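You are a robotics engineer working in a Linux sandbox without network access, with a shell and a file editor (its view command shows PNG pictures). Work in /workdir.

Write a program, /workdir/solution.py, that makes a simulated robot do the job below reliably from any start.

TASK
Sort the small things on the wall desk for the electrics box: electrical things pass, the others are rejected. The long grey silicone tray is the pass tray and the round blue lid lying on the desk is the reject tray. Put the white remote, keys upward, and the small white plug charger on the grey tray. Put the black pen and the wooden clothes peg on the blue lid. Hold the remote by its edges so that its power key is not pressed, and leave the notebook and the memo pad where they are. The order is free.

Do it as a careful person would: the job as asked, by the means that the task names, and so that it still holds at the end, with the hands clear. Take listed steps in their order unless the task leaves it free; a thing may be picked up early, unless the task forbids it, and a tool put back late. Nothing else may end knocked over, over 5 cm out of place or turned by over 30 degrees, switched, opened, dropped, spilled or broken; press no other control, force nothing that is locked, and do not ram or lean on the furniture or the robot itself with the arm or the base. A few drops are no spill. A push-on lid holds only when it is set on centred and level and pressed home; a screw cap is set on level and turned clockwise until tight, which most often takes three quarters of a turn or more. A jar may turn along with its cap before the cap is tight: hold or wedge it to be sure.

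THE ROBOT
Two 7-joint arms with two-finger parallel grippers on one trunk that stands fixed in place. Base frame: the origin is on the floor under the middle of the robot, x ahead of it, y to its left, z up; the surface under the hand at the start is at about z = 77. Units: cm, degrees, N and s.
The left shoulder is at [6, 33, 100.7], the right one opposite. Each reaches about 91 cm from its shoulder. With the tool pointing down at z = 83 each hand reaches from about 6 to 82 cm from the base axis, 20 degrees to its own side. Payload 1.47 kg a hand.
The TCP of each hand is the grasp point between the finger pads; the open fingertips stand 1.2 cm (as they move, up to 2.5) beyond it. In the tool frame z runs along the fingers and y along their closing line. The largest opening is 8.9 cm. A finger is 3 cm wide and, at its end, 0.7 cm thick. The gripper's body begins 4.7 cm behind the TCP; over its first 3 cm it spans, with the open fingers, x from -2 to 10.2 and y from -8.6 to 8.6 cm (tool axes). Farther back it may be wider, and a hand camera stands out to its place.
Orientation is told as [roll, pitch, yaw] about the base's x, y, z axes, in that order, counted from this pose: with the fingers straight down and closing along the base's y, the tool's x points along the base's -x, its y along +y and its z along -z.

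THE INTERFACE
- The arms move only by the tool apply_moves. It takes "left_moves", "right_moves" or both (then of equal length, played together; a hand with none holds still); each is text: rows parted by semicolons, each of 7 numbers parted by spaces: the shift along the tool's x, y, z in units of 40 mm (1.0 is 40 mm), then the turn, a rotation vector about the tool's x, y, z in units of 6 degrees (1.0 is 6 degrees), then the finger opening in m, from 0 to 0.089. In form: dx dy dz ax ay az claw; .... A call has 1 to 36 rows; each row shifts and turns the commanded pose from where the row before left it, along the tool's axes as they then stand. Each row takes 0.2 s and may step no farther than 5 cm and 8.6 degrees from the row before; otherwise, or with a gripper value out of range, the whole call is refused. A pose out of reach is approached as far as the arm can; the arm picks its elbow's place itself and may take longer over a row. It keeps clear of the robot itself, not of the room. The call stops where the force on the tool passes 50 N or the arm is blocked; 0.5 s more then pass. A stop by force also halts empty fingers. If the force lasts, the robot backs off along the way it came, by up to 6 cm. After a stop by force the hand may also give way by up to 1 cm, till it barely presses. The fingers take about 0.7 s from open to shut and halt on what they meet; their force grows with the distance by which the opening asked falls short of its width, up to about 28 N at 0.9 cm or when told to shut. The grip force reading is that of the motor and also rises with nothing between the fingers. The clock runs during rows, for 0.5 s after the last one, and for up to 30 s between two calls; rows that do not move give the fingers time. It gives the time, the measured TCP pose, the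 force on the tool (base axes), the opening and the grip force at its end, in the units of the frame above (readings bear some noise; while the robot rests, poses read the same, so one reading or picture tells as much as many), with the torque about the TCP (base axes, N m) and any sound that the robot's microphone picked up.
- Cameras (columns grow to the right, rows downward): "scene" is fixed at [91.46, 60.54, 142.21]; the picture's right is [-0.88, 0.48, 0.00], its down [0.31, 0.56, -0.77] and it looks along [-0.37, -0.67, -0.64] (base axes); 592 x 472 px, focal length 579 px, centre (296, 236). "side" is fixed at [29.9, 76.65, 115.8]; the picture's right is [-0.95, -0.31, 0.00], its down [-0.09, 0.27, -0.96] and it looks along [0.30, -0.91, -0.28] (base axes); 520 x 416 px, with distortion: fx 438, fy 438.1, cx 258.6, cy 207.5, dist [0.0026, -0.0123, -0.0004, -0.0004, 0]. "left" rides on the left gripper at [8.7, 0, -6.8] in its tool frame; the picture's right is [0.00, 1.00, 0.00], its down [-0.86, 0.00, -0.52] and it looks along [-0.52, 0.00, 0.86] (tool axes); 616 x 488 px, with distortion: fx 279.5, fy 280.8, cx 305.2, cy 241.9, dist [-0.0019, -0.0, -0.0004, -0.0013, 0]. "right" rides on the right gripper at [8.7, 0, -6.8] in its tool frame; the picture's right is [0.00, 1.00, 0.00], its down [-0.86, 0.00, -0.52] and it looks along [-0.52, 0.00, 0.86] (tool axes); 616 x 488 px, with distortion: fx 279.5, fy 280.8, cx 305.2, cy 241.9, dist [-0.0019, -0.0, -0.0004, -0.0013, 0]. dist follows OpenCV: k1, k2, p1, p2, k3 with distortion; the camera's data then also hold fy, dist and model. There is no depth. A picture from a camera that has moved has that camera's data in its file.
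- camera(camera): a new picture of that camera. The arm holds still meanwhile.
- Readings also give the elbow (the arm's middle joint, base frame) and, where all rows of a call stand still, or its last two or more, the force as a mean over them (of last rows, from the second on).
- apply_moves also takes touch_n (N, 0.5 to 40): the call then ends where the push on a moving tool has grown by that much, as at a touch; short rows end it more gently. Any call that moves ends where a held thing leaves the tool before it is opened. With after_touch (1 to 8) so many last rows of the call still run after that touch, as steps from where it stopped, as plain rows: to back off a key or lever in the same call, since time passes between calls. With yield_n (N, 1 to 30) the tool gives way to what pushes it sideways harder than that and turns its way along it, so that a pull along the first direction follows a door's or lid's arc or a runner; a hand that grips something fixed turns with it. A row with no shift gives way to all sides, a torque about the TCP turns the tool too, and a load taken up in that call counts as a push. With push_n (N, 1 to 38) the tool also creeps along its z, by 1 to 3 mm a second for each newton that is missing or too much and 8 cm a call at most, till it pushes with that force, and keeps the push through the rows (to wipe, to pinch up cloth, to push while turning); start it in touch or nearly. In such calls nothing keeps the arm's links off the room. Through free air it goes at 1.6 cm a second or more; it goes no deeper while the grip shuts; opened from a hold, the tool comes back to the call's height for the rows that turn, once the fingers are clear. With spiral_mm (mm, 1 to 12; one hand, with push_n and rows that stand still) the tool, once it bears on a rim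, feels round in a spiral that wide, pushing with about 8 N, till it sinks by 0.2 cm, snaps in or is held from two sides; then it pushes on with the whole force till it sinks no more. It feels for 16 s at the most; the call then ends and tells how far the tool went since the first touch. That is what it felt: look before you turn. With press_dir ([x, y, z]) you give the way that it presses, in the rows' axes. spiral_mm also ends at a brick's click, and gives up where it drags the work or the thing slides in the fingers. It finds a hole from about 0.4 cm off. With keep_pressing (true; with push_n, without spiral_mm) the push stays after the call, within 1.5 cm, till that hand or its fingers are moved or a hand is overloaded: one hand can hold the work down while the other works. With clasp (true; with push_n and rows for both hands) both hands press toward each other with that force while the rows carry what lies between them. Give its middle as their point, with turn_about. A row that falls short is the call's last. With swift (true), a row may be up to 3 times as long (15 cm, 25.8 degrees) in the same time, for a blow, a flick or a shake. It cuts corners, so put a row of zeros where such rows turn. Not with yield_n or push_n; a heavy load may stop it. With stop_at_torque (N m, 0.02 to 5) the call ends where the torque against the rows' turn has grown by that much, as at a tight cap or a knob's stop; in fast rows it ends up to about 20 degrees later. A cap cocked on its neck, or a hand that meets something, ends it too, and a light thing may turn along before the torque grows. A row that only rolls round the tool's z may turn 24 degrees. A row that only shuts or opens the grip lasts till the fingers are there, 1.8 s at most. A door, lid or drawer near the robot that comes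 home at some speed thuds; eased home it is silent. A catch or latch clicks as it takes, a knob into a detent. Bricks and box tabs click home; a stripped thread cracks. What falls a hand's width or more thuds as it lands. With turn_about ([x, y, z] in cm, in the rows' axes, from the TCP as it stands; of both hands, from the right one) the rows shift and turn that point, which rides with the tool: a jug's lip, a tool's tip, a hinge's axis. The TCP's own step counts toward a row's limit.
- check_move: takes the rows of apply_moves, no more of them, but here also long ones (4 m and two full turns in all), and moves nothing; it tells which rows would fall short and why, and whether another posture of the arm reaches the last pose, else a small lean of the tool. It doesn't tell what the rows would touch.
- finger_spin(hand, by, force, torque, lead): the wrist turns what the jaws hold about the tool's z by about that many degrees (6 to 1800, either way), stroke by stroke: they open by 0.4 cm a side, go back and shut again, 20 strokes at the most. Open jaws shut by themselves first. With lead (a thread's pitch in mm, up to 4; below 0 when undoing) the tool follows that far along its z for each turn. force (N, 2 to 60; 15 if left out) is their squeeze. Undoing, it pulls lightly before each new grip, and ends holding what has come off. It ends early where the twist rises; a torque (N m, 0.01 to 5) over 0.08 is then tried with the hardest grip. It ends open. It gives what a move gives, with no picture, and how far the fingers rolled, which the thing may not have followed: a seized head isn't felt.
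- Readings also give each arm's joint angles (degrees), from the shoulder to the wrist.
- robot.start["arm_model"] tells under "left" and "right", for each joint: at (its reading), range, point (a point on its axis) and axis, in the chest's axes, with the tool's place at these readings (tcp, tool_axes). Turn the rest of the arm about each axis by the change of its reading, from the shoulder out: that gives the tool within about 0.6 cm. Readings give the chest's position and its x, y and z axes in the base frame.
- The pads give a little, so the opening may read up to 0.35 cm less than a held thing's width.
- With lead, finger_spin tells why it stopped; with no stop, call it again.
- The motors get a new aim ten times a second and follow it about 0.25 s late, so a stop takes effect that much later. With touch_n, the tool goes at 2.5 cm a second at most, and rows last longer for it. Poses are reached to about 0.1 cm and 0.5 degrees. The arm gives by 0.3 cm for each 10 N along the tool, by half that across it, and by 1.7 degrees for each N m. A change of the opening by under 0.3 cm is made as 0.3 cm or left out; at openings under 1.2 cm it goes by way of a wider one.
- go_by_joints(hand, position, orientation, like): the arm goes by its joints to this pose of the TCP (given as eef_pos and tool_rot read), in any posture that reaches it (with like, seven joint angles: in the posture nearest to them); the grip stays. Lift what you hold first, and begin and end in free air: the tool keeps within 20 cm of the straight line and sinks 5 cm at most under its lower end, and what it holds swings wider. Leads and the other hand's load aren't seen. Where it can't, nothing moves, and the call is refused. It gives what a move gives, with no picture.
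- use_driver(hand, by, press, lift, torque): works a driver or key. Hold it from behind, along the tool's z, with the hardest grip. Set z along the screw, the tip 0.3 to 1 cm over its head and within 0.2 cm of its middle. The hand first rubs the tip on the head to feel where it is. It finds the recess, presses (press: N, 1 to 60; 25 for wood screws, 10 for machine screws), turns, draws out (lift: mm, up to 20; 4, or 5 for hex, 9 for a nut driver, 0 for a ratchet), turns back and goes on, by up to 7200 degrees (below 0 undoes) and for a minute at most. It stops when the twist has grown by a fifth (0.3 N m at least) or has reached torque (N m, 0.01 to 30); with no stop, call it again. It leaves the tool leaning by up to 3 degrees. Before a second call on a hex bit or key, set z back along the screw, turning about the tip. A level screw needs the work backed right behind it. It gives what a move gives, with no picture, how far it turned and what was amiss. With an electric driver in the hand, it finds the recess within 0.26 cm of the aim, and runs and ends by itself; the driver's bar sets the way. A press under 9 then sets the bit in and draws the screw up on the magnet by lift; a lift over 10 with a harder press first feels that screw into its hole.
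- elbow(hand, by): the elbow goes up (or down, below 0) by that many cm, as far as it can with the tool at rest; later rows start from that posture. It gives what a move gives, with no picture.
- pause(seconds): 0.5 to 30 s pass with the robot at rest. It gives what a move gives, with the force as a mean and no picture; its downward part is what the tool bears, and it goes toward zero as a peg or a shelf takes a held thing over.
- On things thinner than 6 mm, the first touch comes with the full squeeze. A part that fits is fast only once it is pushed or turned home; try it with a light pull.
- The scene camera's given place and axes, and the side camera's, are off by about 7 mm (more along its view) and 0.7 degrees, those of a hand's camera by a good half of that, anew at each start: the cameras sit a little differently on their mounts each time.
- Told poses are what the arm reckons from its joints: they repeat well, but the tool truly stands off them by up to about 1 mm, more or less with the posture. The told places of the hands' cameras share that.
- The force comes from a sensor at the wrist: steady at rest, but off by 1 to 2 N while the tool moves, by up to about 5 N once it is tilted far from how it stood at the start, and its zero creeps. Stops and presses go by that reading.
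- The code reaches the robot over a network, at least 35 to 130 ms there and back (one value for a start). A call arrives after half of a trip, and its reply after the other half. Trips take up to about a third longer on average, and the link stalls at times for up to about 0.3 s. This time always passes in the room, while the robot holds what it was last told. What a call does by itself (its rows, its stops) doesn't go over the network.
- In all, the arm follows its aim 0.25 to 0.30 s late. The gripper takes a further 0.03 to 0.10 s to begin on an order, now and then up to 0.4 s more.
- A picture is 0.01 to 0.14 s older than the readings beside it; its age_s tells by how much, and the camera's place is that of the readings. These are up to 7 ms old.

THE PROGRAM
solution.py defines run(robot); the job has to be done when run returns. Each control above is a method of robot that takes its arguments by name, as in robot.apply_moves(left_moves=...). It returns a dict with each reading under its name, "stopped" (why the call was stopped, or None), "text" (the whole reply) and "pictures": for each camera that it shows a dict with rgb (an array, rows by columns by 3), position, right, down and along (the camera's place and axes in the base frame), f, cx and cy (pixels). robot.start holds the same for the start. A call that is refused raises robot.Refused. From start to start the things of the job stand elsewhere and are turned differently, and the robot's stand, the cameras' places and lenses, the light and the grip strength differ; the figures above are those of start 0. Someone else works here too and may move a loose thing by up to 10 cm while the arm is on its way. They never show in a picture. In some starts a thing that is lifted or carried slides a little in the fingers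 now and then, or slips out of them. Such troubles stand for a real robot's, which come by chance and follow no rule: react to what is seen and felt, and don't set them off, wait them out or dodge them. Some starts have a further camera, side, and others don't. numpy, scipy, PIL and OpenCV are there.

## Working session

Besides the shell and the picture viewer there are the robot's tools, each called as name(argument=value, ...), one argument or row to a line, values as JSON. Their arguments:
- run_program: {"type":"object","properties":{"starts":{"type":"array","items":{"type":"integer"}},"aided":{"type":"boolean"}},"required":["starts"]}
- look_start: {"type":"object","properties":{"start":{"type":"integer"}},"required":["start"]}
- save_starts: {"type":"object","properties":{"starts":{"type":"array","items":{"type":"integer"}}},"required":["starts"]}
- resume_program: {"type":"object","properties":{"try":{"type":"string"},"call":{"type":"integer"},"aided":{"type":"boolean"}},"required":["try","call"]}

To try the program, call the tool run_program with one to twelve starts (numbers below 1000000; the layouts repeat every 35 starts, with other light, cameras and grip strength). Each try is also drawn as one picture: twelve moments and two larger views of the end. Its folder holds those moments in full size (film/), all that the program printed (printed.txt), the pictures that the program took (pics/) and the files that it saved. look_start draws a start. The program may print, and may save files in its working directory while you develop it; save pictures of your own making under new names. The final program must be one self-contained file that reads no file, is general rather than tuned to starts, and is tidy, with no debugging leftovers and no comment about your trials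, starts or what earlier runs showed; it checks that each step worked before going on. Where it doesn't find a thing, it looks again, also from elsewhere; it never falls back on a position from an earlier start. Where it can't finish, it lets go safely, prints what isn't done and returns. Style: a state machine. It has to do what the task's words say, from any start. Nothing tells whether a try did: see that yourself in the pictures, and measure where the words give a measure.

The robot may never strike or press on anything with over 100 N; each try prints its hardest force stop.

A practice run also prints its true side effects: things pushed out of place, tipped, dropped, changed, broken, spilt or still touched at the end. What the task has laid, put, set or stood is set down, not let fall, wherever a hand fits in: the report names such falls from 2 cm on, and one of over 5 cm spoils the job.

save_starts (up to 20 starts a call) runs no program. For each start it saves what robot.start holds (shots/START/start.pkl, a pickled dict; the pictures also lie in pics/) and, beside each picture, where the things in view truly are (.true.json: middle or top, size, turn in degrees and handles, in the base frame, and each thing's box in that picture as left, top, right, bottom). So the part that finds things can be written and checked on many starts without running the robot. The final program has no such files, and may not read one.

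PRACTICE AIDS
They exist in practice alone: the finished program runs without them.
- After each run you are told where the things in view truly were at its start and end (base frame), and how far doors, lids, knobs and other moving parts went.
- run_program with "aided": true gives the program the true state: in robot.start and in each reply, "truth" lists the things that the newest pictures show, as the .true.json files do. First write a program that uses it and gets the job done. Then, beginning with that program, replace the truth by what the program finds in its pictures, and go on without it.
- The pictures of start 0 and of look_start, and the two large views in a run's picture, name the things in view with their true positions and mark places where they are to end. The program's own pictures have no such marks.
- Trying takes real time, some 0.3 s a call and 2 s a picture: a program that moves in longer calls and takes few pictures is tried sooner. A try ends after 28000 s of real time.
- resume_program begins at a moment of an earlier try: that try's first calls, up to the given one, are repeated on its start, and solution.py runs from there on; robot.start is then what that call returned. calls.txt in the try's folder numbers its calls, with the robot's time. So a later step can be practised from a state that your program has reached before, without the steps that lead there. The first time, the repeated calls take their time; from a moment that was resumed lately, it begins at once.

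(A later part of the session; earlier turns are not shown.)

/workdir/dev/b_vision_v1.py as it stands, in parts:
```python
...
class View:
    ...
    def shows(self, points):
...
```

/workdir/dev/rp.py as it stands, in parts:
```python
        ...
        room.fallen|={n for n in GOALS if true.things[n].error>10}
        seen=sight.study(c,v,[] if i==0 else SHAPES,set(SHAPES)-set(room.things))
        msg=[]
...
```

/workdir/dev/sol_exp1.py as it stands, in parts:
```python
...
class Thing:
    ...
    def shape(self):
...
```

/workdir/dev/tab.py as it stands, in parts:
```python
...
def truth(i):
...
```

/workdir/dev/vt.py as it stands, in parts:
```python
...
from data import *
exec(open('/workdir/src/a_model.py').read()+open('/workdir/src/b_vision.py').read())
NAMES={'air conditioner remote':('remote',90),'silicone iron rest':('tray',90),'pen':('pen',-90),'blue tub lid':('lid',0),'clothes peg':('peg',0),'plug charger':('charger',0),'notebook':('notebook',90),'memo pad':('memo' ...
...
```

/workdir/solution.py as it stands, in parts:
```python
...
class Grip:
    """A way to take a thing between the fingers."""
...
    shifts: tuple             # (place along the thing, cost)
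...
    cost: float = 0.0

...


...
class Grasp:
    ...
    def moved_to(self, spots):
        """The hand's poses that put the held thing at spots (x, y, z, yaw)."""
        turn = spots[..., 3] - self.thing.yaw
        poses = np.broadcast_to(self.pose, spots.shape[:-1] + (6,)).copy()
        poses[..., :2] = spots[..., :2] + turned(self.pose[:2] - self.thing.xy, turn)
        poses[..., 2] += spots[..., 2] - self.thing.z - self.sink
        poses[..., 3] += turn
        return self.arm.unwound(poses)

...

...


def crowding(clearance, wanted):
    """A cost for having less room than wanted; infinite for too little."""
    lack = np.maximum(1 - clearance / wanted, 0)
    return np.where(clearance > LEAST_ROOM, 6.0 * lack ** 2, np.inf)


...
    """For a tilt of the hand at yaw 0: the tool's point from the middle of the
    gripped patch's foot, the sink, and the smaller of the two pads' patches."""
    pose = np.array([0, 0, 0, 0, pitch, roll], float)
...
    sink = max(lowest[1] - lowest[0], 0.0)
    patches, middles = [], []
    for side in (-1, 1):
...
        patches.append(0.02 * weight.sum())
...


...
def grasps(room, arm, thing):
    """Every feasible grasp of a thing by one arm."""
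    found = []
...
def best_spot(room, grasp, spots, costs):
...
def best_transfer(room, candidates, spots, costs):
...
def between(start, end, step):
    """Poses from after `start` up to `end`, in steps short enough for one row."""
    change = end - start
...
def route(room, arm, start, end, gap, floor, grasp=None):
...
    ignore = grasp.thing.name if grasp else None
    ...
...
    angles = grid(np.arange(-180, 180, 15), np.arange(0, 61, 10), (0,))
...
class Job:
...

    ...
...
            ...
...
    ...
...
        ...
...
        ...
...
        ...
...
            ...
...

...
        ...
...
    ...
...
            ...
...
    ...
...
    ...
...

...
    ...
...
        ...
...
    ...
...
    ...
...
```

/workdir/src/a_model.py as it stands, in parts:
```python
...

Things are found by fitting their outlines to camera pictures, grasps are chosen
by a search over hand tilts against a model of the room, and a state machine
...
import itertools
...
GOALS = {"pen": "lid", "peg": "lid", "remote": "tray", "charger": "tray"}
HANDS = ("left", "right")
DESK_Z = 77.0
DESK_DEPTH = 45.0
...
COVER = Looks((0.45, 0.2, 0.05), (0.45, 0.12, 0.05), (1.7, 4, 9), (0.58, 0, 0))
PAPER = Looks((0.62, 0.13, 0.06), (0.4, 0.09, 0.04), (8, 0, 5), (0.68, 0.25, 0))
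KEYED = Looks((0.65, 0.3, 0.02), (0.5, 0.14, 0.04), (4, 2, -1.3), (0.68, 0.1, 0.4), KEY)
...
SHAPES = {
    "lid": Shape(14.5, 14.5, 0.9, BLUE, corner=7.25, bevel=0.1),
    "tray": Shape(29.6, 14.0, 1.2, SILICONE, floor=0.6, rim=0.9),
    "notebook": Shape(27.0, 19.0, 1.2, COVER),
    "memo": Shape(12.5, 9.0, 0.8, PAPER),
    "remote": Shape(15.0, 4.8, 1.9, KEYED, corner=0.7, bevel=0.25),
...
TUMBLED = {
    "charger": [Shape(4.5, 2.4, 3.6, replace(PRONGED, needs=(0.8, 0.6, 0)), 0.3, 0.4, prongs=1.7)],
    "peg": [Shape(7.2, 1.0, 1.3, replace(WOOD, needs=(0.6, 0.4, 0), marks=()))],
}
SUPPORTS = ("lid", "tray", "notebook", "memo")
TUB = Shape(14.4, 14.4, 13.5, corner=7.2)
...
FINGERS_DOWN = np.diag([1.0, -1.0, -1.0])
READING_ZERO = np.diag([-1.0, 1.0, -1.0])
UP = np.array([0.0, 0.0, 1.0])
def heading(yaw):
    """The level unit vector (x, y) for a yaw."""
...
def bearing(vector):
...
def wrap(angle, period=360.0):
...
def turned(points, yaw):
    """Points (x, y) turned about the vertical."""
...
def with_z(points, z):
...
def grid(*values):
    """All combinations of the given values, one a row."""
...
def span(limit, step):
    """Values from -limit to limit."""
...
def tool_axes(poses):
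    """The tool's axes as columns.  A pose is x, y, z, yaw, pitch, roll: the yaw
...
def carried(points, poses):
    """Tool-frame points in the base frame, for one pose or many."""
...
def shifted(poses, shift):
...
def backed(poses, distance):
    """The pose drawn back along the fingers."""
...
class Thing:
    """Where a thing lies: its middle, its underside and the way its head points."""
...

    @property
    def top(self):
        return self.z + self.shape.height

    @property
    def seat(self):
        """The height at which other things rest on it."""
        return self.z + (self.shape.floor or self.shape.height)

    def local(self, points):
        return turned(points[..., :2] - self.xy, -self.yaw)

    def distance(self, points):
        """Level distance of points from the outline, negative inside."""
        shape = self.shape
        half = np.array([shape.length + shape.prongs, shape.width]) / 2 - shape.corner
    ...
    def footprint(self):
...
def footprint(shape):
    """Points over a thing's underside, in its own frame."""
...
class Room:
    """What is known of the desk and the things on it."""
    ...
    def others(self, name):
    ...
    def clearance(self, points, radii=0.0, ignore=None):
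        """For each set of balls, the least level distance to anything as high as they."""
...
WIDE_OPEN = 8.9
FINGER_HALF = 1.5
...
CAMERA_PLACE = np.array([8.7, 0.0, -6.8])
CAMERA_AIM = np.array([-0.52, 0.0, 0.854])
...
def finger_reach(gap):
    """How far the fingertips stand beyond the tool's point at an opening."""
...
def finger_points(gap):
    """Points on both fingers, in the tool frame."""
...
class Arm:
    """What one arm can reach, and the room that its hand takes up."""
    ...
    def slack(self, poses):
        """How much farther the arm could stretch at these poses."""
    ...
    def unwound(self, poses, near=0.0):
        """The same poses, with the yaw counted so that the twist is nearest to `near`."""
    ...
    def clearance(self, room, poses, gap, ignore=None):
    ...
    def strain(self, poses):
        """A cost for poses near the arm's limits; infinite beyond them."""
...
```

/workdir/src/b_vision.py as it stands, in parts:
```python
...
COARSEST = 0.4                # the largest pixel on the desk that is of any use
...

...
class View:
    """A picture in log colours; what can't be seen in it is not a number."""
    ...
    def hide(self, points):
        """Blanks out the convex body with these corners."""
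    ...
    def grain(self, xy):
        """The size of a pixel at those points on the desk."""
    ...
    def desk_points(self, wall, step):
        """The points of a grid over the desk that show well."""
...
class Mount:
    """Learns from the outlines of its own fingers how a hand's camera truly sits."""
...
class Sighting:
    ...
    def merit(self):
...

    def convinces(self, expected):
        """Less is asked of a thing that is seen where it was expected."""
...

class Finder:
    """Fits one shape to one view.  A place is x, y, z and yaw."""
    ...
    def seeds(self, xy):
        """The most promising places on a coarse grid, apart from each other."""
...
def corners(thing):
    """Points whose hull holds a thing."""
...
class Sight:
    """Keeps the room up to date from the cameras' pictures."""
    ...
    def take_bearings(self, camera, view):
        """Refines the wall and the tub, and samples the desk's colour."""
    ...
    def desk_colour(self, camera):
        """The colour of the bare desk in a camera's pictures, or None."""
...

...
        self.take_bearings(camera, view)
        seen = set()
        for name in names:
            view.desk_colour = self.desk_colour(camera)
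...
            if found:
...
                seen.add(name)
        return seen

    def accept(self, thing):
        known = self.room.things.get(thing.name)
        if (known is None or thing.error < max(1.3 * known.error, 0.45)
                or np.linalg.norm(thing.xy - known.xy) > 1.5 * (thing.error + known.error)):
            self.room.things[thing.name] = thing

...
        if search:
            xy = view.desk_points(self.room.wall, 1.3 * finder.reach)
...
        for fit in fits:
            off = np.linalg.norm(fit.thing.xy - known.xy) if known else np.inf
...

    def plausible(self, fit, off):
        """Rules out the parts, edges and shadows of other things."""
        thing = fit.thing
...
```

View /workdir/dev/m.png

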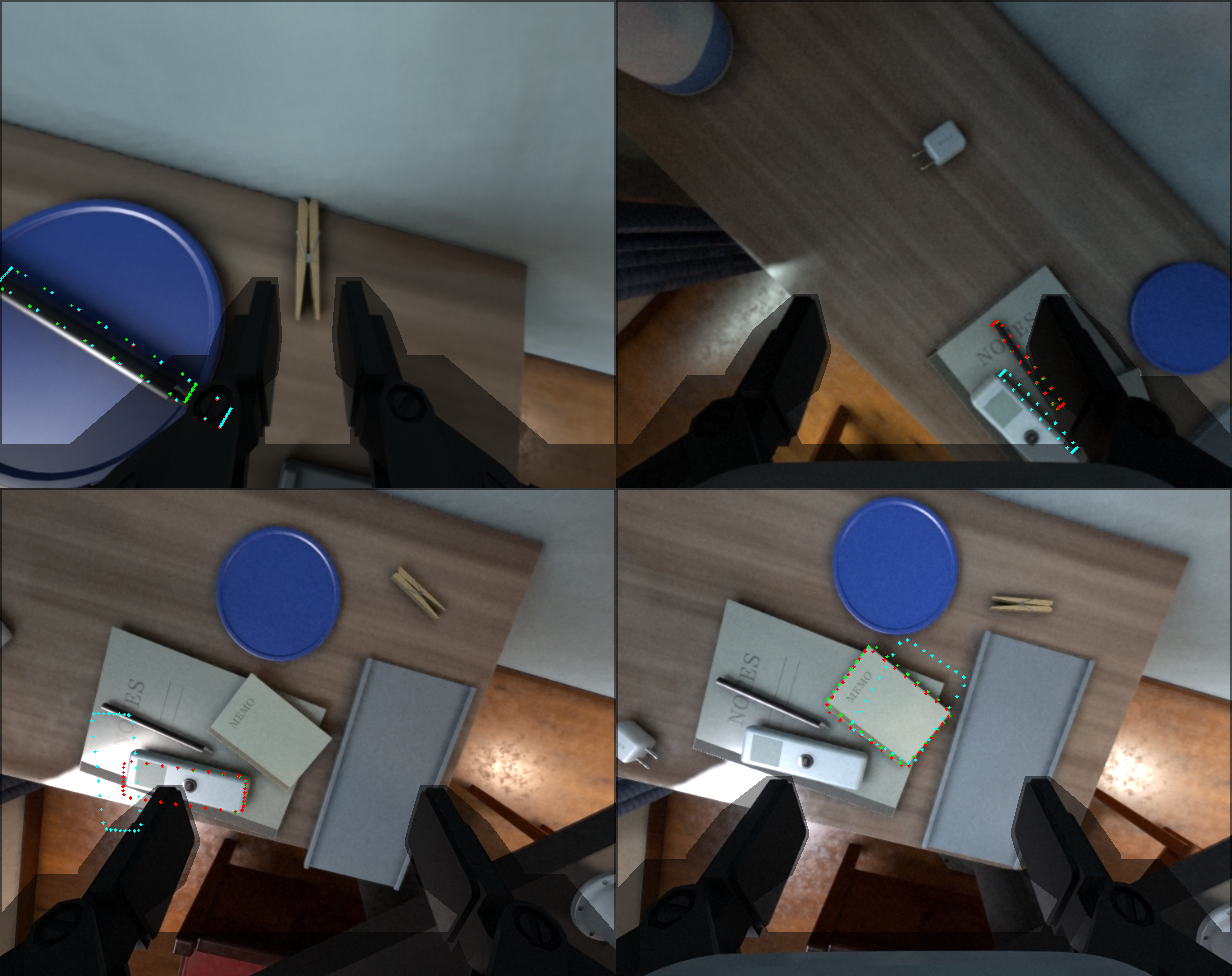

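```bash
cd /workdir/src; python - <<'E'
s=open('b_vision.py').read()
a=s.index('    def convinces(self, expected):');b=s.index('class Finder')
s=s[:a]+'''    @property
    def clear(self):
        """Whether all that shows of its outline is as it should be."""
        outline, faintest, _ = self.thing.shape.looks.needs
        return self.outline > outline and self.faintest > faintest

    def convinces(self, expected):
        """Less is asked of a thing that is seen where it was expected."""
        outline, _, marks = self.thing.shape.looks.needs
        if expected:
            return self.shown > 0.55 and self.outline > 0.65 * outline and self.marks >= 0.4 * marks
        return self.clear and self.whole and self.shown > 0.7 and self.marks >= marks


'''+s[b:]
a=s.index('    def study(self')
s=s[:a]+'''    def study(self, camera, view, names, sought):
        """Tells which of the named things a view shows.  Those that are sought, or
        gone from their place, are looked for all over it."""
        self.take_bearings(camera, view)
        seen = set()
        for name in names:
            view.desk_colour = self.desk_colour(camera)
            shapes = [SHAPES[name]] + (TUMBLED.get(name, []) if name in self.room.fallen else [])
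            found = [pair for shape in shapes for pair in self.candidates(view, name, shape, sought)]
            if found:
                self.accept(max(found, key=lambda pair: pair[0])[1])
                seen.add(name)
        return seen

    def accept(self, thing):
        known = self.room.things.get(thing.name)
        if (known is None or thing.error < max(1.3 * known.error, 0.45)
                or np.linalg.norm(thing.xy - known.xy) > 1.5 * (thing.error + known.error)):
            self.room.things[thing.name] = thing

    def candidates(self, view, name, shape, sought):
        """Where a thing of this shape may lie, each with its merit."""
        finder, known = Finder(view, self.room, name, shape), self.room.things.get(name)
        fits, search = [], name in sought
        if known and known.error < 2 and view.grain(known.xy) < FINE_ENOUGH:
            fit = finder.fit(np.array([*known.xy, known.z, known.yaw]))
            if fit.shown > 0.25:
                fits.append(fit)
                search = not (fit.convinces(False) if fit.whole else fit.clear)
        if search:
            xy = view.desk_points(self.room.wall, 1.3 * finder.reach)
            fits += [finder.fit(place) for place in finder.seeds(xy[view.grain(xy) < FINE_ENOUGH])]
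        for fit in fits:
            off = np.linalg.norm(fit.thing.xy - known.xy) if known else np.inf
            expected = known is not None and off < known.error + 1.0 and known.error < 2
            if fit.convinces(expected) and self.plausible(fit, off):
                yield fit.merit + 0.15 * expected, fit.thing

    def plausible(self, fit, off):
        """Rules out the parts, edges and shadows of other things."""
        thing = fit.thing
        axis = thing.xy + span(0.45, 0.09)[:, None] * thing.shape.length * heading(thing.yaw)
        for other in self.room.others(thing.name):
            if other.name not in SUPPORTS and thing.name in GOALS and other.distance(thing.xy) < 0:
                return False
            beside = np.abs(other.distance(axis) + other.shape.rim / 2) < 1.0 + other.shape.rim / 2
            if thing.shape.width < 2 and off > 1.5 and fit.marks < 0.5 and beside.mean() > 0.65:
                return False
        return True
'''
s=s.replace("FINEST_NEEDED = 0.25","FINE_ENOUGH = 0.25            # and the largest by which things are told apart")
open('b_vision.py','w').write(s)
s=open('a_model.py').read()
s=s.replace("(8, 0, 5), (0.72, 0.2, 0))","(8, 0, 5), (0.68, 0.25, 0))")
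open('a_model.py','w').write(s)
s=open('../dev/rp.py').read()
s=s.replace("[] if i==0 else SHAPES)","[] if i==0 else SHAPES,set(SHAPES)-set(room.things))")
open('../dev/rp.py','w').write(s)
E
cat > c_plan.py <<'E'


# ---------------------------------------------------------------- planning

HOVER = 6.0                   # how far back from a grasp the hand stops to look
TIP_CLEAR = 0.1               # fingertips above the support while they shut
LEAST_ROOM = 0.15
SAG = 1.0                     # how far a carried thing may slide down in the fingers
TRUNK_ROOM = 36.0             # the hand keeps that far from the robot's middle
PAD_POINTS = grid(np.linspace(-FINGER_HALF, FINGER_HALF, 16), -np.arange(0.05, 3.0, 0.1))


@dataclass(frozen=True)
class Grip:
    """A way to take a thing between the fingers."""
    margins: tuple            # opening beyond the thing to come down with, the roomiest first
    shifts: tuple             # (place along the thing, cost)
    rolls: tuple = (0, -5, 5, -10, 10)
    by_ends: bool = False
    cost: float = 0.0

    def width(self, shape):
        return shape.length + shape.prongs if self.by_ends else shape.width


GRIPS = {
    "pen": [Grip((1.8, 1.0), ((0, 0), (-1.2, 1.5), (1.2, 1.5), (-2.4, 5), (2.4, 5)))],
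    "peg": [Grip((1.8, 1.0), ((0.8, 0), (0, 0.5), (1.8, 0.7), (-1.2, 2.0)),
                 rolls=(0, -5, 5, -10, 10, -15, 15)),
            Grip((1.7,), ((0, 0),), rolls=(0,), by_ends=True, cost=3.5)],
    "remote": [Grip((2.0, 0.9), ((0, 0), (-1.0, 3), (1.0, 3)), rolls=(0,))],
    "charger": [Grip((2.4, 1.1), ((0, 0), (-0.8, 1.5), (0.8, 1.5))),
                Grip((2.2,), ((0.85, 0),), by_ends=True, cost=6.0)],
}


@dataclass(frozen=True)
class Grasp:
    arm: Arm
    thing: Thing
    pose: np.ndarray
    width: float
    opening: float
    sink: float               # how far a rolled hand comes down as it shuts
    footing: float            # the height on which the fingertips come down
    cost: float

    def moved_to(self, spots):
        """The hand's poses that put the held thing at spots (x, y, z, yaw)."""
        turn = spots[..., 3] - self.thing.yaw
        poses = np.broadcast_to(self.pose, spots.shape[:-1] + (6,)).copy()
        poses[..., :2] = spots[..., :2] + turned(self.pose[:2] - self.thing.xy, turn)
        poses[..., 2] += spots[..., 2] - self.thing.z - self.sink
        poses[..., 3] += turn
        return self.arm.unwound(poses)

    def held(self, points):
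        """Points of the thing as it lay, in the tool frame."""
        return (points + self.sink * UP - self.pose[:3]) @ tool_axes(self.pose)

    def thing_at(self, pose, error):
        """The held thing, with the hand at that pose."""
        foot = carried(self.held(np.append(self.thing.xy, self.thing.z)[None]), pose)[0]
        return replace(self.thing, xy=foot[:2], z=foot[2], error=error,
                       yaw=self.thing.yaw + pose[3] - self.pose[3])


def crowding(clearance, wanted):
    """A cost for having less room than wanted; infinite for too little."""
    lack = np.maximum(1 - clearance / wanted, 0)
    return np.where(clearance > LEAST_ROOM, 6.0 * lack ** 2, np.inf)


@functools.lru_cache(maxsize=None)
def stance(width, height, opening, pitch, roll):
    """For a tilt of the hand at yaw 0: the tool's point from the middle of the
    gripped patch's foot, the sink, and the smaller of the two pads' patches."""
    pose = np.array([0, 0, 0, 0, pitch, roll], float)
    lowest = [carried(finger_points(gap), pose)[:, 2].min() for gap in (opening, width)]
    level = TIP_CLEAR - min(lowest)
    sink = max(lowest[1] - lowest[0], 0.0)
    patches, middles = [], []
    for side in (-1, 1):
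        pad = carried(np.insert(PAD_POINTS + [0, finger_reach(width)], 1, side * width / 2, 1), pose)
        weight = np.clip((0.9 * height - (pad[:, 2] + level - sink)) / 0.1, 1e-9, 1)
        patches.append(0.02 * weight.sum())
        middles.append(weight @ pad[:, :2] / weight.sum())
    return np.append(-np.mean(middles, 0), level), sink, min(patches)


def footings(room, thing):
    """Heights on which the fingertips may come down round a thing, each with the thing
    as it then lies and a cost: its own, and the tops of what it lies by or leans on."""
    yield thing.z, thing, 0.0
    for other in room.others(thing.name):
        gap = other.distance(thing.footprint()).min()
        if other.name in SUPPORTS and other.top > thing.z + 0.1 and gap < 2.0:
            leans = gap < -0.3 and other.seat > thing.z + 0.1
            yield other.top, replace(thing, z=other.seat) if leans else thing, 4.0


def grasps(room, arm, thing):
    """Every feasible grasp of a thing by one arm."""
    found = []
    for (footing, lying, extra), grip in itertools.product(footings(room, thing), GRIPS[thing.name]):
        width = grip.width(thing.shape)
        for rank, margin in enumerate(grip.margins):
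            opening, rows = min(width + margin, WIDE_OPEN), []
            for pitch, roll in itertools.product(range(-35, 60, 5), grip.rolls):
                offset, sink, patch = stance(width, round(lying.top - footing, 1), opening, pitch, roll)
                if patch < 0.06:
                    continue
                cost = extra + grip.cost + rank + (pitch / 25) ** 2 + (roll / 9) ** 2 + 0.1 / patch
                for flip, (shift, penalty) in itertools.product((0, 180), grip.shifts):
                    yaw = thing.yaw + 90 * grip.by_ends + flip
                    xy = thing.xy + shift * heading(thing.yaw) + turned(offset, yaw)
                    rows.append((*xy, footing + offset[2], yaw, pitch, roll, sink, cost + penalty))
            rows = np.array(rows).reshape(-1, 8)
            if not len(rows):
                continue
            poses, costs = arm.unwound(rows[:, :6]), rows[:, 7]
            costs += np.maximum(arm.strain(poses), arm.strain(shifted(poses, 3 * UP)))
            keep = np.isfinite(costs)
            poses, sinks, costs = poses[keep], rows[keep, 6], costs[keep]
            if not len(poses):
                continue
            costs += crowding(np.min([arm.clearance(room, backed(poses, back), opening, thing.name)
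                                      for back in (0, 0.7, 2.5, HOVER)], 0), 0.9)
            found += [Grasp(arm, lying, pose, width, opening, sink, footing, cost)
                      for pose, sink, cost in zip(poses, sinks, costs) if np.isfinite(cost)]
    return found


def underside(shape, spots):
    """A shape's footprint at each of several spots (x, y, yaw)."""
    return spots[:, None, :2] + turned(footprint(shape), spots[:, None, -1])


def tray_spots(room, thing):
    """Free places (x, y, z, yaw) for a thing on its tray, and a cost for each."""
    tray = room.things[GOALS[thing.name]]
    yaws = np.arange(0, 360, 10.0)
    if tray.name == "lid":
        across = {"pen": (0, -1.5, 1.5), "peg": (-3.4, 3.4)}[thing.name]
        local = grid((0, -0.8, 0.8) if thing.name == "peg" else (0,), across, yaws)
        spots = np.column_stack([tray.xy + turned(local, local[:, 2]), local[:, 2]])
        costs = 0.3 * np.abs(local[:, 0]) + 2.0 * (np.abs(local[:, 1]) - abs(across[0]))
    else:
        inward = tray.yaw + 180 * (abs(wrap(tray.yaw - room.wall.yaw)) > 90)
        local = grid(span(10.5, 1.5), span(1.5, 1.5), yaws)
        spots = np.column_stack([tray.xy + turned(local, inward), inward + local[:, 2]])
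        along = {"remote": -3.0, "charger": 9.0}[thing.name]
        inside = -tray.distance(underside(thing.shape, spots)).max(-1) - tray.shape.rim
        costs = (0.25 * np.abs(local[:, 0] - along) + 0.4 * np.abs(local[:, 1])
                 + np.where(room.wall.distance(spots) < DESK_DEPTH - 6, 0, np.inf)
                 + crowding(inside - 0.4, 2.5))
    outline = underside(thing.shape, spots)
    gaps = [other.distance(outline).min(-1) for other in room.others(thing.name) if other is not tray]
    costs += crowding(np.min(gaps + [room.wall.distance(outline).min(-1)], 0) - 0.3, 2.0)
    keep = np.isfinite(costs)
    return np.insert(spots[keep], 2, tray.seat, axis=1), costs[keep]


def best_spot(room, grasp, spots, costs):
    """The cheapest of the spots for a held thing, with its cost; None if it can't reach any."""
    if not len(spots):
        return None, np.inf
    arm, poses = grasp.arm, grasp.moved_to(spots)
    costs = costs + np.maximum(arm.strain(poses), arm.strain(shifted(poses, 3 * UP)))
    costs += np.abs(poses[:, 3] - grasp.pose[3]) / 150
    order = np.argsort(costs)[:120]
    poses = shifted(poses[order], (0.05 + grasp.sink) * UP)
    room_left = np.min([arm.clearance(room, backed(poses, back), grasp.opening, grasp.thing.name)
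                        for back in (0, 2.5, HOVER)], 0)
    costs = costs[order] + crowding(room_left, 1.2)
    return (spots[order[costs.argmin()]], costs.min()) if np.isfinite(costs.min()) else (None, np.inf)


def best_transfer(room, candidates, spots, costs):
    """The grasp and the spot that are cheapest together, or two Nones."""
    best, least = (None, None), np.inf
    for grasp in sorted(candidates, key=lambda grasp: grasp.cost):
        if grasp.cost + costs.min(initial=np.inf) >= least:
            break
        spot, cost = best_spot(room, grasp, spots, costs)
        if grasp.cost + cost < least:
            best, least = (grasp, spot), grasp.cost + cost
    return best


def between(start, end, step):
    """Poses from after `start` up to `end`, in steps short enough for one row."""
    change = end - start
    count = max(np.linalg.norm(change[:3]) / step, np.abs(change[3:]).sum() / (2.7 * step), 1)
    return np.linspace(start, end, int(np.ceil(count - 1e-6)) + 1)[1:]


def trace(start, stops, step):
    return np.concatenate([between(a, b, step) for a, b in zip([start, *stops], stops)])


def route(room, arm, start, end, gap, floor, grasp=None):
    """Stops of a free way between two poses whose middle part keeps the tool's point at
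    `floor` or higher, or None.  With a grasp, its thing rides along, low over the desk."""
    ignore = grasp.thing.name if grasp else None
    load = grasp.held(with_z(grasp.thing.footprint(), grasp.thing.z - SAG)) if grasp else None

    def margins(poses):
        """How far each pose is within each of the limits."""
        limits = [arm.clearance(room, poses, gap, ignore) - 2.0, arm.slack(poses) - 0.8,
                  np.linalg.norm(poses[:, :2], axis=1) - TRUNK_ROOM, 185 - np.abs(arm.twist(poses))]
        if grasp:
            limits += [room.clearance(carried(load, poses), 0.0, ignore) - 1.5,
                       DESK_DEPTH - 8 - room.wall.distance(poses)]
        return np.array(limits)

    def drawn_in(pose, height, pull):
        inward = heading(bearing(arm.shoulder - pose[:3])) - heading(room.wall.yaw)
        inward *= pull / np.linalg.norm(inward)
        return shifted(pose, [*inward, max(height - pose[2], 0)])

    allowed = np.minimum(margins(np.array([start, end])).min(1) - 0.1, 0)
    ways = []
    for lift, first, last in itertools.product((0, 1, 2, 5, 10, 16), *[(0, 3, 8, 16)] * 2):
        out, back = drawn_in(start, floor + lift, first), drawn_in(end, floor + lift, last)
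        cost = (4 if grasp else 1) * lift + first + last
        ways.append((cost, [out, back, end]))
        ways.append((cost + 6, [out, np.append(out[:3], end[3:]), back, end]))
        ways.append((cost + 6, [out, np.append(back[:3], start[3:]), back, end]))
    for _, stops in sorted(ways, key=lambda way: way[0]):
        if (margins(trace(start, stops, 1.5)).min(1) >= allowed).all():
            return stops
    return None


def lookouts(room, arm, xy, distance):
    """Poses from which a hand's camera sees a point on the desk from that far, with costs."""
    angles = grid(np.arange(-180, 180, 15), np.arange(0, 61, 10), (0,))
    poses = np.column_stack([np.zeros((len(angles), 3)), angles])
    axes = tool_axes(poses)
    aim = axes @ (CAMERA_AIM + [0.15, 0, 0])
    aim /= np.linalg.norm(aim, axis=1, keepdims=True)
    poses[:, :3] = np.append(xy, DESK_Z) - distance * aim - axes @ CAMERA_PLACE
    poses = arm.unwound(poses)
    costs = arm.strain(poses) + crowding(arm.clearance(room, poses, WIDE_OPEN) - 2.0, 3.0)
    costs += 12 * (1 + aim[:, 2]) + np.abs(arm.twist(poses)) / 60
    keep = (np.isfinite(costs) & (poses[:, 2] > DESK_Z + 9)
            & (np.linalg.norm(poses[:, :2], axis=1) > TRUNK_ROOM))
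    return zip(poses[keep], costs[keep])


def parking(room, arm):
    """A pose in front of the arm's shoulder, out of the other arm's way."""
    outward = np.sign(arm.shoulder[1]) * np.array([8.0, 3.0, -2.0])
    poses = shifted(np.zeros((3, 6)), arm.shoulder + grid((22,), outward, (5,)))
    return poses[np.argmax(np.minimum(arm.clearance(room, poses, WIDE_OPEN), 4.0))]
E
sed -i 's/^import itertools/import functools\nimport itertools\nfrom collections import Counter/' a_model.py
cat > d_hand.py <<'E'


# ---------------------------------------------------------------- the robot

ROW_SHIFT, ROW_TURN, MOST_ROWS = 4.0, 6.0, 36


class Trouble(Exception):
    """A step did not go as planned."""


class Hand:
    """Drives one arm and keeps its latest readings."""

    def __init__(self, robot, name):
        self.robot = robot
        self.name = name
        self.arm = Arm(name, robot.start)
        self.mount = Mount()
        self.readings = robot.start
        self.opening = WIDE_OPEN

    def read(self, what):
        return np.array(self.readings[f"{self.name}_{what}"], float)

    @property
    def gap(self):
        return float(self.read("finger_gap"))

    @property
    def holds(self):
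        return self.opening == 0 and self.gap > 0.45

    @property
    def pose(self):
        axes = Rotation.from_euler("xyz", self.read("tool_rot"), degrees=True).as_matrix()
        turn = Rotation.from_matrix(axes @ READING_ZERO @ FINGERS_DOWN)
        yaw, roll, pitch = turn.as_euler("ZXY", degrees=True)
        twist = self.arm.wrist_sign * self.read("joint angles")[6]
        return self.arm.unwound([*self.read("eef_pos"), yaw, -pitch, roll], twist)

    def is_at(self, pose, distance, angle):
        miss = self.pose - pose
        return np.linalg.norm(miss[:3]) < distance and np.abs(wrap(miss[3:])).max() < angle

    def view(self, reply=None):
        """What the hand's camera shows, in a reply or in a new picture."""
        reply = reply or self.robot.camera(camera=self.name)
        return self.mount.view(reply["pictures"][self.name], self.pose, self.gap)

    def rows(self, poses):
        poses = np.vstack([self.pose, poses])
        axes = tool_axes(poses)
        inverse = np.swapaxes(axes[:-1], 1, 2)
        shifts = (inverse @ np.diff(poses[:, :3], axis=0)[..., None])[..., 0]
        turns = Rotation.from_matrix(inverse @ axes[1:]).as_rotvec(degrees=True)
        rows = np.column_stack([shifts / ROW_SHIFT, turns / ROW_TURN])
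        return "; ".join(" ".join(f"{value:.5f}" for value in (*row, self.opening / 100))
                         for row in rows)

    def follow(self, poses, **options):
        """Goes through the poses, one a row.  Tells why it was stopped, if it was."""
        for first in range(0, len(poses), MOST_ROWS):
            moves = {f"{self.name}_moves": self.rows(poses[first:first + MOST_ROWS])}
            self.readings = self.robot.apply_moves(**moves, **options)
            if self.readings["stopped"]:
                return self.readings["stopped"]
        return None

    def go(self, stops, step=3.0):
        """Goes through the stops and makes sure that it has arrived."""
        for way in (stops, stops[-1:]):
            poses = trace(self.pose, way, step)
            stopped = self.follow(np.vstack([poses, poses[-1]]))
            if stopped:
                raise Trouble(f"the {self.name} hand was {stopped.split(';')[0]}")
            if self.is_at(stops[-1], 0.35, 2.0):
                return
        raise Trouble(f"the {self.name} hand fell short of its aim")

    def feel(self, quick, depth, force):
        """Goes to a pose, then creeps down from it.  Tells whether it touched something."""
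        poses = np.vstack([between(self.pose, quick, 0.5),
                           between(quick, shifted(quick, -depth * UP), 0.08)])
        return bool(self.follow(poses, touch_n=force))

    def set_fingers(self, opening, rise=0.0):
        self.opening = opening
        self.follow(np.linspace(self.pose, shifted(self.pose, rise * UP), 4)[[1, 2, 3, 3]])
E
cat > e_job.py <<'E'


# ---------------------------------------------------------------- the state machine

MOST_TRIES = 8                # approaches to one thing
MOST_TROUBLES = 16
MOST_CHECKS = 3
TRAVEL_Z = DESK_Z + 10.0
CARRY_RISE = 2.0
STATIONS = ((-4, 25), (30, 24), (12, 30), (-20, 20), (52, 24))    # left of the lid, from the wall


class State(Enum):
    ORIENT = auto()           # find the lid and the wall
    SURVEY = auto()           # look for the things whose place isn't known
    CHOOSE = auto()           # plan the next thing's grasp and spot
    APPROACH = auto()         # hover over it and look again
    GRASP = auto()
    CARRY = auto()
    PLACE = auto()
    RECOVER = auto()          # let go safely and draw back
    CHECK = auto()            # see that everything lies where it should
    REPORT = auto()
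    END = auto()


def displaced(thing, other):
    """How far a thing's ends lie from those of another sighting of it."""
    turn = np.radians(abs(wrap(thing.yaw - other.yaw, 180)))
    return np.linalg.norm(thing.xy - other.xy) + turn * min(thing.shape.length / 2, 2.0)


class Job:
    """Each state is a method of the same name that tells the next state."""

    def __init__(self, robot):
        self.robot = robot
        self.room = Room()
        self.sight = Sight(self.room)
        self.hands = {name: Hand(robot, name) for name in HANDS}
        self.hand = self.hands["left"]
        self.sought = set(SHAPES)
        self.placed = set()
        self.transfer = self.spot = None
        self.failed = []
        self.tries = Counter()
        self.troubles = self.surveys = self.checks = 0

    def run(self):
        state = State.ORIENT
        while state is not State.END:
            try:
                state = getattr(self, state.name.lower())()
            except (Trouble, self.robot.Refused) as trouble:
                print(f"Trouble in {state.name}: {trouble}")
                self.troubles += 1
                state = State.RECOVER if self.troubles <= MOST_TROUBLES + 2 else State.REPORT

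    # ------------------------------------------------------------ states

    def orient(self):
        start = self.robot.start
        fixed = [View(picture) for name, picture in start["pictures"].items() if name not in HANDS]
        views = [(hand.name, hand.view(start)) for hand in self.hands.values()]
        turns = list(itertools.product((100, 50, 0), self.hands.values()))
        while not self.sight.orient([view for _, view in views], fixed):
            if not turns:
                return State.REPORT
            twist, hand = turns.pop(0)
            side, pose = np.sign(hand.arm.shoulder[1]), hand.pose
            yaw = np.sign(hand.arm.twist(pose)) * twist
            place = hand.arm.shoulder + [28, -8 * side, 5]
            hand.go([np.append(place, pose[3:]), np.append(place, [yaw, 20, 0])])
            views.append((hand.name, hand.view()))
        for camera, view in views:
            self.sight.take_bearings(camera, view)
        return State.SURVEY

    def survey(self):
        wall, lid = self.room.wall, self.room.things["lid"]
        stations = [(lid.xy + turned(np.array([wall.distance(lid.xy) - depth, left]), wall.yaw), 36.0)
                    for left, depth in STATIONS]
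        lost = [thing for thing in self.room.things.values() if thing.name in self.sought]
        least = 0 if self.surveys else 2
        self.surveys += 1
        visited = []
        for turn, (xy, distance) in enumerate(3 * stations if least else
                                              3 * ([(thing.xy, 26.0) for thing in lost[:2]] + stations)):
            needed = self.sought if turn < len(stations) else self.sought - {"memo", "notebook"}
            if turn >= least and not needed:
                break
            if self.go_to_lookout(xy, distance, visited):
                self.look()
        self.sought -= {"memo", "notebook"}
        return State.CHOOSE

    def choose(self):
        for name in GOALS:
            if name not in self.placed and self.tries[name] < MOST_TRIES and self.plan(name):
                return State.APPROACH
        return State.CHECK

    def approach(self):
        grasp, name = self.transfer, self.transfer.thing.name
        self.tries[name] += 1
        self.take_hand(grasp.arm.name)
        self.travel(backed(grasp.pose, HOVER), grasp.opening)
        self.sought.add(name)
        if name not in self.look():
            self.failed.append(grasp)
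            return State.SURVEY
        if (self.plan(name) and self.transfer.arm is grasp.arm
                and self.hand.is_at(backed(self.transfer.pose, HOVER), 2.5, 16)):
            return State.GRASP
        return State.CHOOSE

    def grasp(self):
        grasp, hand, name = self.transfer, self.hand, self.transfer.thing.name
        above = (grasp.thing.top + 0.7 - grasp.footing) / -tool_axes(grasp.pose)[2, 2]
        hand.opening = grasp.opening
        hand.go([backed(grasp.pose, HOVER), backed(grasp.pose, min(above, HOVER))], 1.5)
        if name not in self.look([name]) or displaced(self.room.things[name], grasp.thing) > 0.9:
            raise Trouble(f"the {name} is not where it was")
        touched = hand.feel(shifted(grasp.pose, 0.7 * UP), grasp.footing - DESK_Z + 1.6, 2.5)
        tips = carried(finger_points(grasp.opening), np.array([hand.pose, grasp.pose]))[..., 2].min(1)
        if not touched or tips[0] > grasp.footing + 0.45:
            raise Trouble(f"the fingers did not come down beside the {name}")
        level = hand.pose[2] + tips[1] - grasp.footing - grasp.sink + 0.03
        hand.follow(np.array([[*grasp.pose[:2], level, *grasp.pose[3:]]]))
        hand.set_fingers(0.0)
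        if not 0.55 * grasp.width < hand.gap < grasp.width + 0.7:
            raise Trouble(f"the fingers did not close on the {name}")
        return State.CARRY

    def carry(self):
        grasp, hand = self.transfer, self.hand
        height = max(grasp.thing.z, self.spot[2], DESK_Z + 1.2) + CARRY_RISE
        floor = grasp.pose[2] - grasp.sink + height - grasp.thing.z
        hand.go([shifted(hand.pose, (floor - hand.pose[2]) * UP)], 1.0)
        for _ in range(3):
            self.make_sure_of_hold()
            self.travel(grasp.moved_to(np.array([*self.spot[:2], height, self.spot[3]])), 0.0, floor)
            self.make_sure_of_hold()
            self.look()
            spots, costs = tray_spots(self.room, grasp.thing)
            change = np.abs(wrap(spots[:, 3] - self.spot[3])) / 20
            self.spot, _ = best_spot(self.room, grasp, spots, costs + change)
            if self.spot is None:
                raise Trouble(f"there is no room for the {grasp.thing.name}")
            if hand.is_at(grasp.moved_to(np.array([*self.spot[:2], height, self.spot[3]])), 2.0, 12):
                return State.PLACE
        raise Trouble(f"the {GOALS[grasp.thing.name]} does not stay in its place")

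    def place(self):
        grasp, hand, name = self.transfer, self.hand, self.transfer.thing.name
        pose = grasp.moved_to(self.spot)
        hand.go([shifted(pose, (hand.pose[2] - pose[2]) * UP)], 1.0)
        touched = hand.feel(shifted(pose, 1.2 * UP), 3.4, 4.0)
        self.make_sure_of_hold()
        if not touched:
            raise Trouble(f"nothing bears the {name}")
        wanted = self.room.things[name] = replace(grasp.thing_at(hand.pose, 1.0), z=self.spot[2])
        hand.set_fingers(grasp.opening, grasp.sink + 0.05)
        hand.go([backed(hand.pose, HOVER)], 1.5)
        self.transfer = None
        self.sought.add(name)
        self.look()
        if self.lies_right(name) and displaced(self.room.things[name], wanted) < 2.5:
            self.placed.add(name)
        return State.SURVEY

    def recover(self):
        grasp, hand = self.transfer, self.hand
        if hand.opening == 0:
            if hand.holds:
                hand.feel(hand.pose, grasp.thing_at(hand.pose, 0).z - DESK_Z + 1.5, 4.0)
            else:
                hand.follow(between(hand.pose, shifted(hand.pose, 2 * UP), 1.0))
            self.room.things[grasp.thing.name] = replace(grasp.thing_at(hand.pose, 10.0), z=DESK_Z)
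            self.room.fallen.add(grasp.thing.name)
            hand.set_fingers(grasp.opening, 0.1)
        if hand.pose[2] < TRAVEL_Z:
            back = min(HOVER, (TRAVEL_Z - hand.pose[2]) / -tool_axes(hand.pose)[2, 2])
            hand.follow(trace(hand.pose, [backed(hand.pose, back)] * 2, 1.5))
        if self.troubles > MOST_TROUBLES or not self.room.wall:
            return State.REPORT
        if grasp:
            self.failed.append(grasp)
            self.sought.add(grasp.thing.name)
            self.transfer = None
            self.look()
        return State.SURVEY

    def check(self):
        self.checks += 1
        self.sought |= set(GOALS) | set(GOALS.values())
        self.survey()
        self.placed = {name for name in self.placed if self.lies_right(name)}
        return State.REPORT if len(self.placed) == len(GOALS) or self.checks >= MOST_CHECKS else State.CHOOSE

    def report(self):
        for name, tray in GOALS.items():
            if name in self.sought:
                print(f"Not done: the {name} could not be found.")
            elif not self.lies_right(name):
                print(f"Not done: the {name} is not on the {tray}.")
        return State.END

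    # ------------------------------------------------------------ steps

    def look(self, names=SHAPES):
        """Updates the room from the working hand's camera, and tells what it shows."""
        view = self.hand.view()
        if self.hand.holds:
            load = self.transfer.thing_at(self.hand.pose, 0.0)
            view.hide(corners(load))
            names = [name for name in names if name != load.name]
        seen = self.sight.study(self.hand.name, view, names, self.sought)
        self.sought -= seen
        return seen

    def lies_right(self, name):
        if not {name, GOALS[name]} <= set(self.room.things):
            return False
        tray = self.room.things[GOALS[name]]
        return tray.distance(self.room.things[name].footprint()).max() + tray.shape.rim < 0.8

    def make_sure_of_hold(self):
        if not self.hand.holds:
            raise Trouble(f"the {self.transfer.thing.name} slipped out")

    def plan(self, name):
        """Plans a thing's grasp and its spot.  Tells whether there is a way."""
        self.transfer = self.spot = None
        if {name, GOALS[name]} & self.sought:
            return False
        thing = self.room.things[name]
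        candidates = []
        for hand in self.hands.values():
            here = hand.pose
            for grasp in grasps(self.room, hand.arm, thing):
                miss = np.abs(here - grasp.pose)
                at_hand = miss[:3].max() < 2 * HOVER and miss[3:].max() < 13
                failures = sum(other.arm is hand.arm and other.thing.name == name
                               and np.abs(other.pose - grasp.pose)[:2].max() < 1.5
                               and np.abs(other.pose - grasp.pose)[3:].max() < 13 for other in self.failed)
                candidates.append(replace(grasp, cost=grasp.cost + 1.5 * (not at_hand) + 3 * failures))
        self.transfer, self.spot = best_transfer(self.room, candidates, *tray_spots(self.room, thing))
        return self.transfer is not None

    def travel(self, pose, opening, floor=TRAVEL_Z):
        hand = self.hand
        grasp = self.transfer if hand.holds else None
        stops = route(self.room, hand.arm, hand.pose, pose, max(opening, hand.gap), floor, grasp)
        if stops is None:
            raise Trouble(f"there is no free way for the {hand.name} hand")
        hand.opening = opening
        hand.go(stops, 1.5 if grasp else 3.0)

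    def take_hand(self, name):
        """Makes a hand the working one, with the other out of its way."""
        for hand in self.hands.values():
            pose = parking(self.room, hand.arm)
            if hand.name != name and not hand.is_at(pose, 6.0, 20):
                self.hand = hand
                self.travel(pose, WIDE_OPEN)
        self.hand = self.hands[name]

    def go_to_lookout(self, xy, distance, visited):
        """Takes a camera to a new place from which it sees a point.  Tells whether it has."""
        options = [(cost + 3.0 * (hand is not self.hand), hand, pose)
                   for hand in self.hands.values()
                   for pose, cost in lookouts(self.room, hand.arm, xy, distance)
                   if all(np.linalg.norm(pose[:3] - other[:3]) > 12 or abs(wrap(pose[3] - other[3])) > 50
                          for other in visited)]
        for _, hand, pose in sorted(options, key=lambda option: option[0])[:4]:
            if route(self.room, hand.arm, hand.pose, pose, WIDE_OPEN, TRAVEL_Z):
                visited.append(pose)
                self.take_hand(hand.name)
                self.travel(pose, WIDE_OPEN)
                return True
        return False


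def run(robot):
    Job(robot).run()
E
cat > ../dev/spy.py <<'E'


import pickle as _pk,builtins as _bi,time as _tm
_F=open('dbg.txt','w')
def _log(*a): _bi.print(*a,file=_F,flush=True)
def print(*a): _log('PRINT',*a);_bi.print(*a)
_NAMES={'air conditioner remote':('remote',90),'silicone iron rest':('tray',90),'pen':('pen',-90),'blue tub lid':('lid',0),'clothes peg':('peg',0),'plug charger':('charger',0),'notebook':('notebook',90),'memo pad':('memo',90),'wet wipes tub':('tub',0)}
def _tthing(t):
    n,dy=_NAMES[t['name']];xy=np.array(t['centre'][:2]);yaw=t['yaw']+dy
    if n=='charger': xy=xy-.85*heading(yaw)
    if n=='peg' and t['tilt']<45: xy=xy+.38*heading(yaw+90)
    if n=='pen': xy=xy-.4*heading(yaw)
    return Thing(n,SHAPES.get(n,TUB),xy,t['foot_top_z'][0],yaw,t['tilt'])
class _Spy:
    def __init__(s,r): s.r=r;s.start=r.start;s.Refused=r.Refused;s.log=[('start',{},r.start)];s.truth={}
    def __getattr__(s,n):
        f=getattr(s.r,n)
        def g(**k):
            r=f(**k);s.log.append((n,k,r))
            if n=='camera': s.truth={_NAMES[t['name']][0]:_tthing(t) for t in r.get('truth',[]) if t['name'] in _NAMES}
            if n=='apply_moves':
                h='left' if 'left_moves' in k else 'right'
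                _log('   .',len(s.log)-1,r['clock'],h,k[h+'_moves'].count(';')+1,r[h+'_eef_pos'],r[h+'_tool_rot'],'F',r[h+'_contact_force'],'gap',r[h+'_finger_gap'],'q',np.round(r[h+'_joint angles']).astype(int).tolist(),'STOP '+str(r['stopped'])[:90] if r['stopped'] else '')
            return r
        return g
class _Job(Job):
    def look(s,names=SHAPES):
        t0=_tm.process_time();old=dict(s.room.things);seen=super().look(names);out=[]
        for n in [*SHAPES,'tub']:
            a=s.room.things.get(n);b=s.robot.truth.get(n)
            if n in seen or a is not old.get(n):
                m=n+('' if a is not old.get(n) else '=')+('*' if a.shape is not SHAPES.get(n,TUB) else '')
                if n in old and displaced(a,old[n])>1.5 and n not in('lid','tub'): m+=' MOVED(%.1f)'%displaced(a,old[n])
                if b:
                    e=b.local(a.xy);dy=0 if n in('lid','tub') else wrap(a.yaw-b.yaw,360 if n in('peg','charger','remote') else 180)
                    m+='(%.1f %.1f %.0f%s)'%(*e,dy,' tilt%d'%b.error if b.error>3 and n not in('lid','pen') else '')+(' BAD' if np.linalg.norm(e)>1.2 or abs(wrap(dy,180))>8 else '')
                out.append(m)
        _log('  look',len(s.robot.log)-1,s.hand.name,' '.join(out),'| sought',*sorted(s.sought),'| cpu %.1f'%(_tm.process_time()-t0))
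        return seen
    def plan(s,name):
        t0=_tm.process_time();ok=super().plan(name);g=s.transfer
        if ok: _log('  plan',name,g.arm.name,g.pose.round(1).tolist(),'open %.1f w %.1f foot %.1f cost %.1f'%(g.opening,g.width,g.footing,g.cost),'spot',s.spot.round(1).tolist(),'cpu %.1f'%(_tm.process_time()-t0))
        else: _log('  NO PLAN',name,s.room.things.get(name) and (s.room.things[name].xy.round(1),round(s.room.things[name].yaw)))
        return ok
for _s in State:
    if _s is not State.END:
        def _w(self,_n=_s.name.lower()):
            _log(_n.upper());return getattr(Job,_n)(self)
        setattr(_Job,_s.name.lower(),_w)
def run(robot):
    robot=_Spy(robot)
    try: _Job(robot).run()
    finally: _pk.dump(robot.log,open('log.pkl','wb'))
E
cat > ../build.sh <<'E'
#!/bin/sh
cd /workdir/src
if [ "$1" = final ]; then cat a_model.py b_vision.py c_plan.py d_hand.py e_job.py > ../solution.py
else cat a_model.py b_vision.py c_plan.py d_hand.py e_job.py ../dev/spy.py > ../solution.py; fi
cd /tmp && python -c "
import runpy;runpy.run_path('/workdir/solution.py')" && echo built
E
chmod +x ../build.sh; ../build.sh; cd ../dev;  (python rp.py 0 > o0.txt 2>&1 & python rp.py 1 > o1.txt 2>&1; wait); cat o0.txt o1.txt | grep -v "end wall\|True lid"
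```

```text
built
     3 left ['miss peg 0.16']
     32 right ['miss peg 0.07']
     60 left ['miss tray 0.09']
     3 left ['BAD pen 1.0 2']
     5 left ['miss pen 0.17']
     35 left ['miss notebook 0.08']
     3 left ['BAD remote 0.3 6']
     60 right ['miss memo 0.11']
     3 left ['miss memo 0.13']
     3 left ['miss remote 0.17']
```

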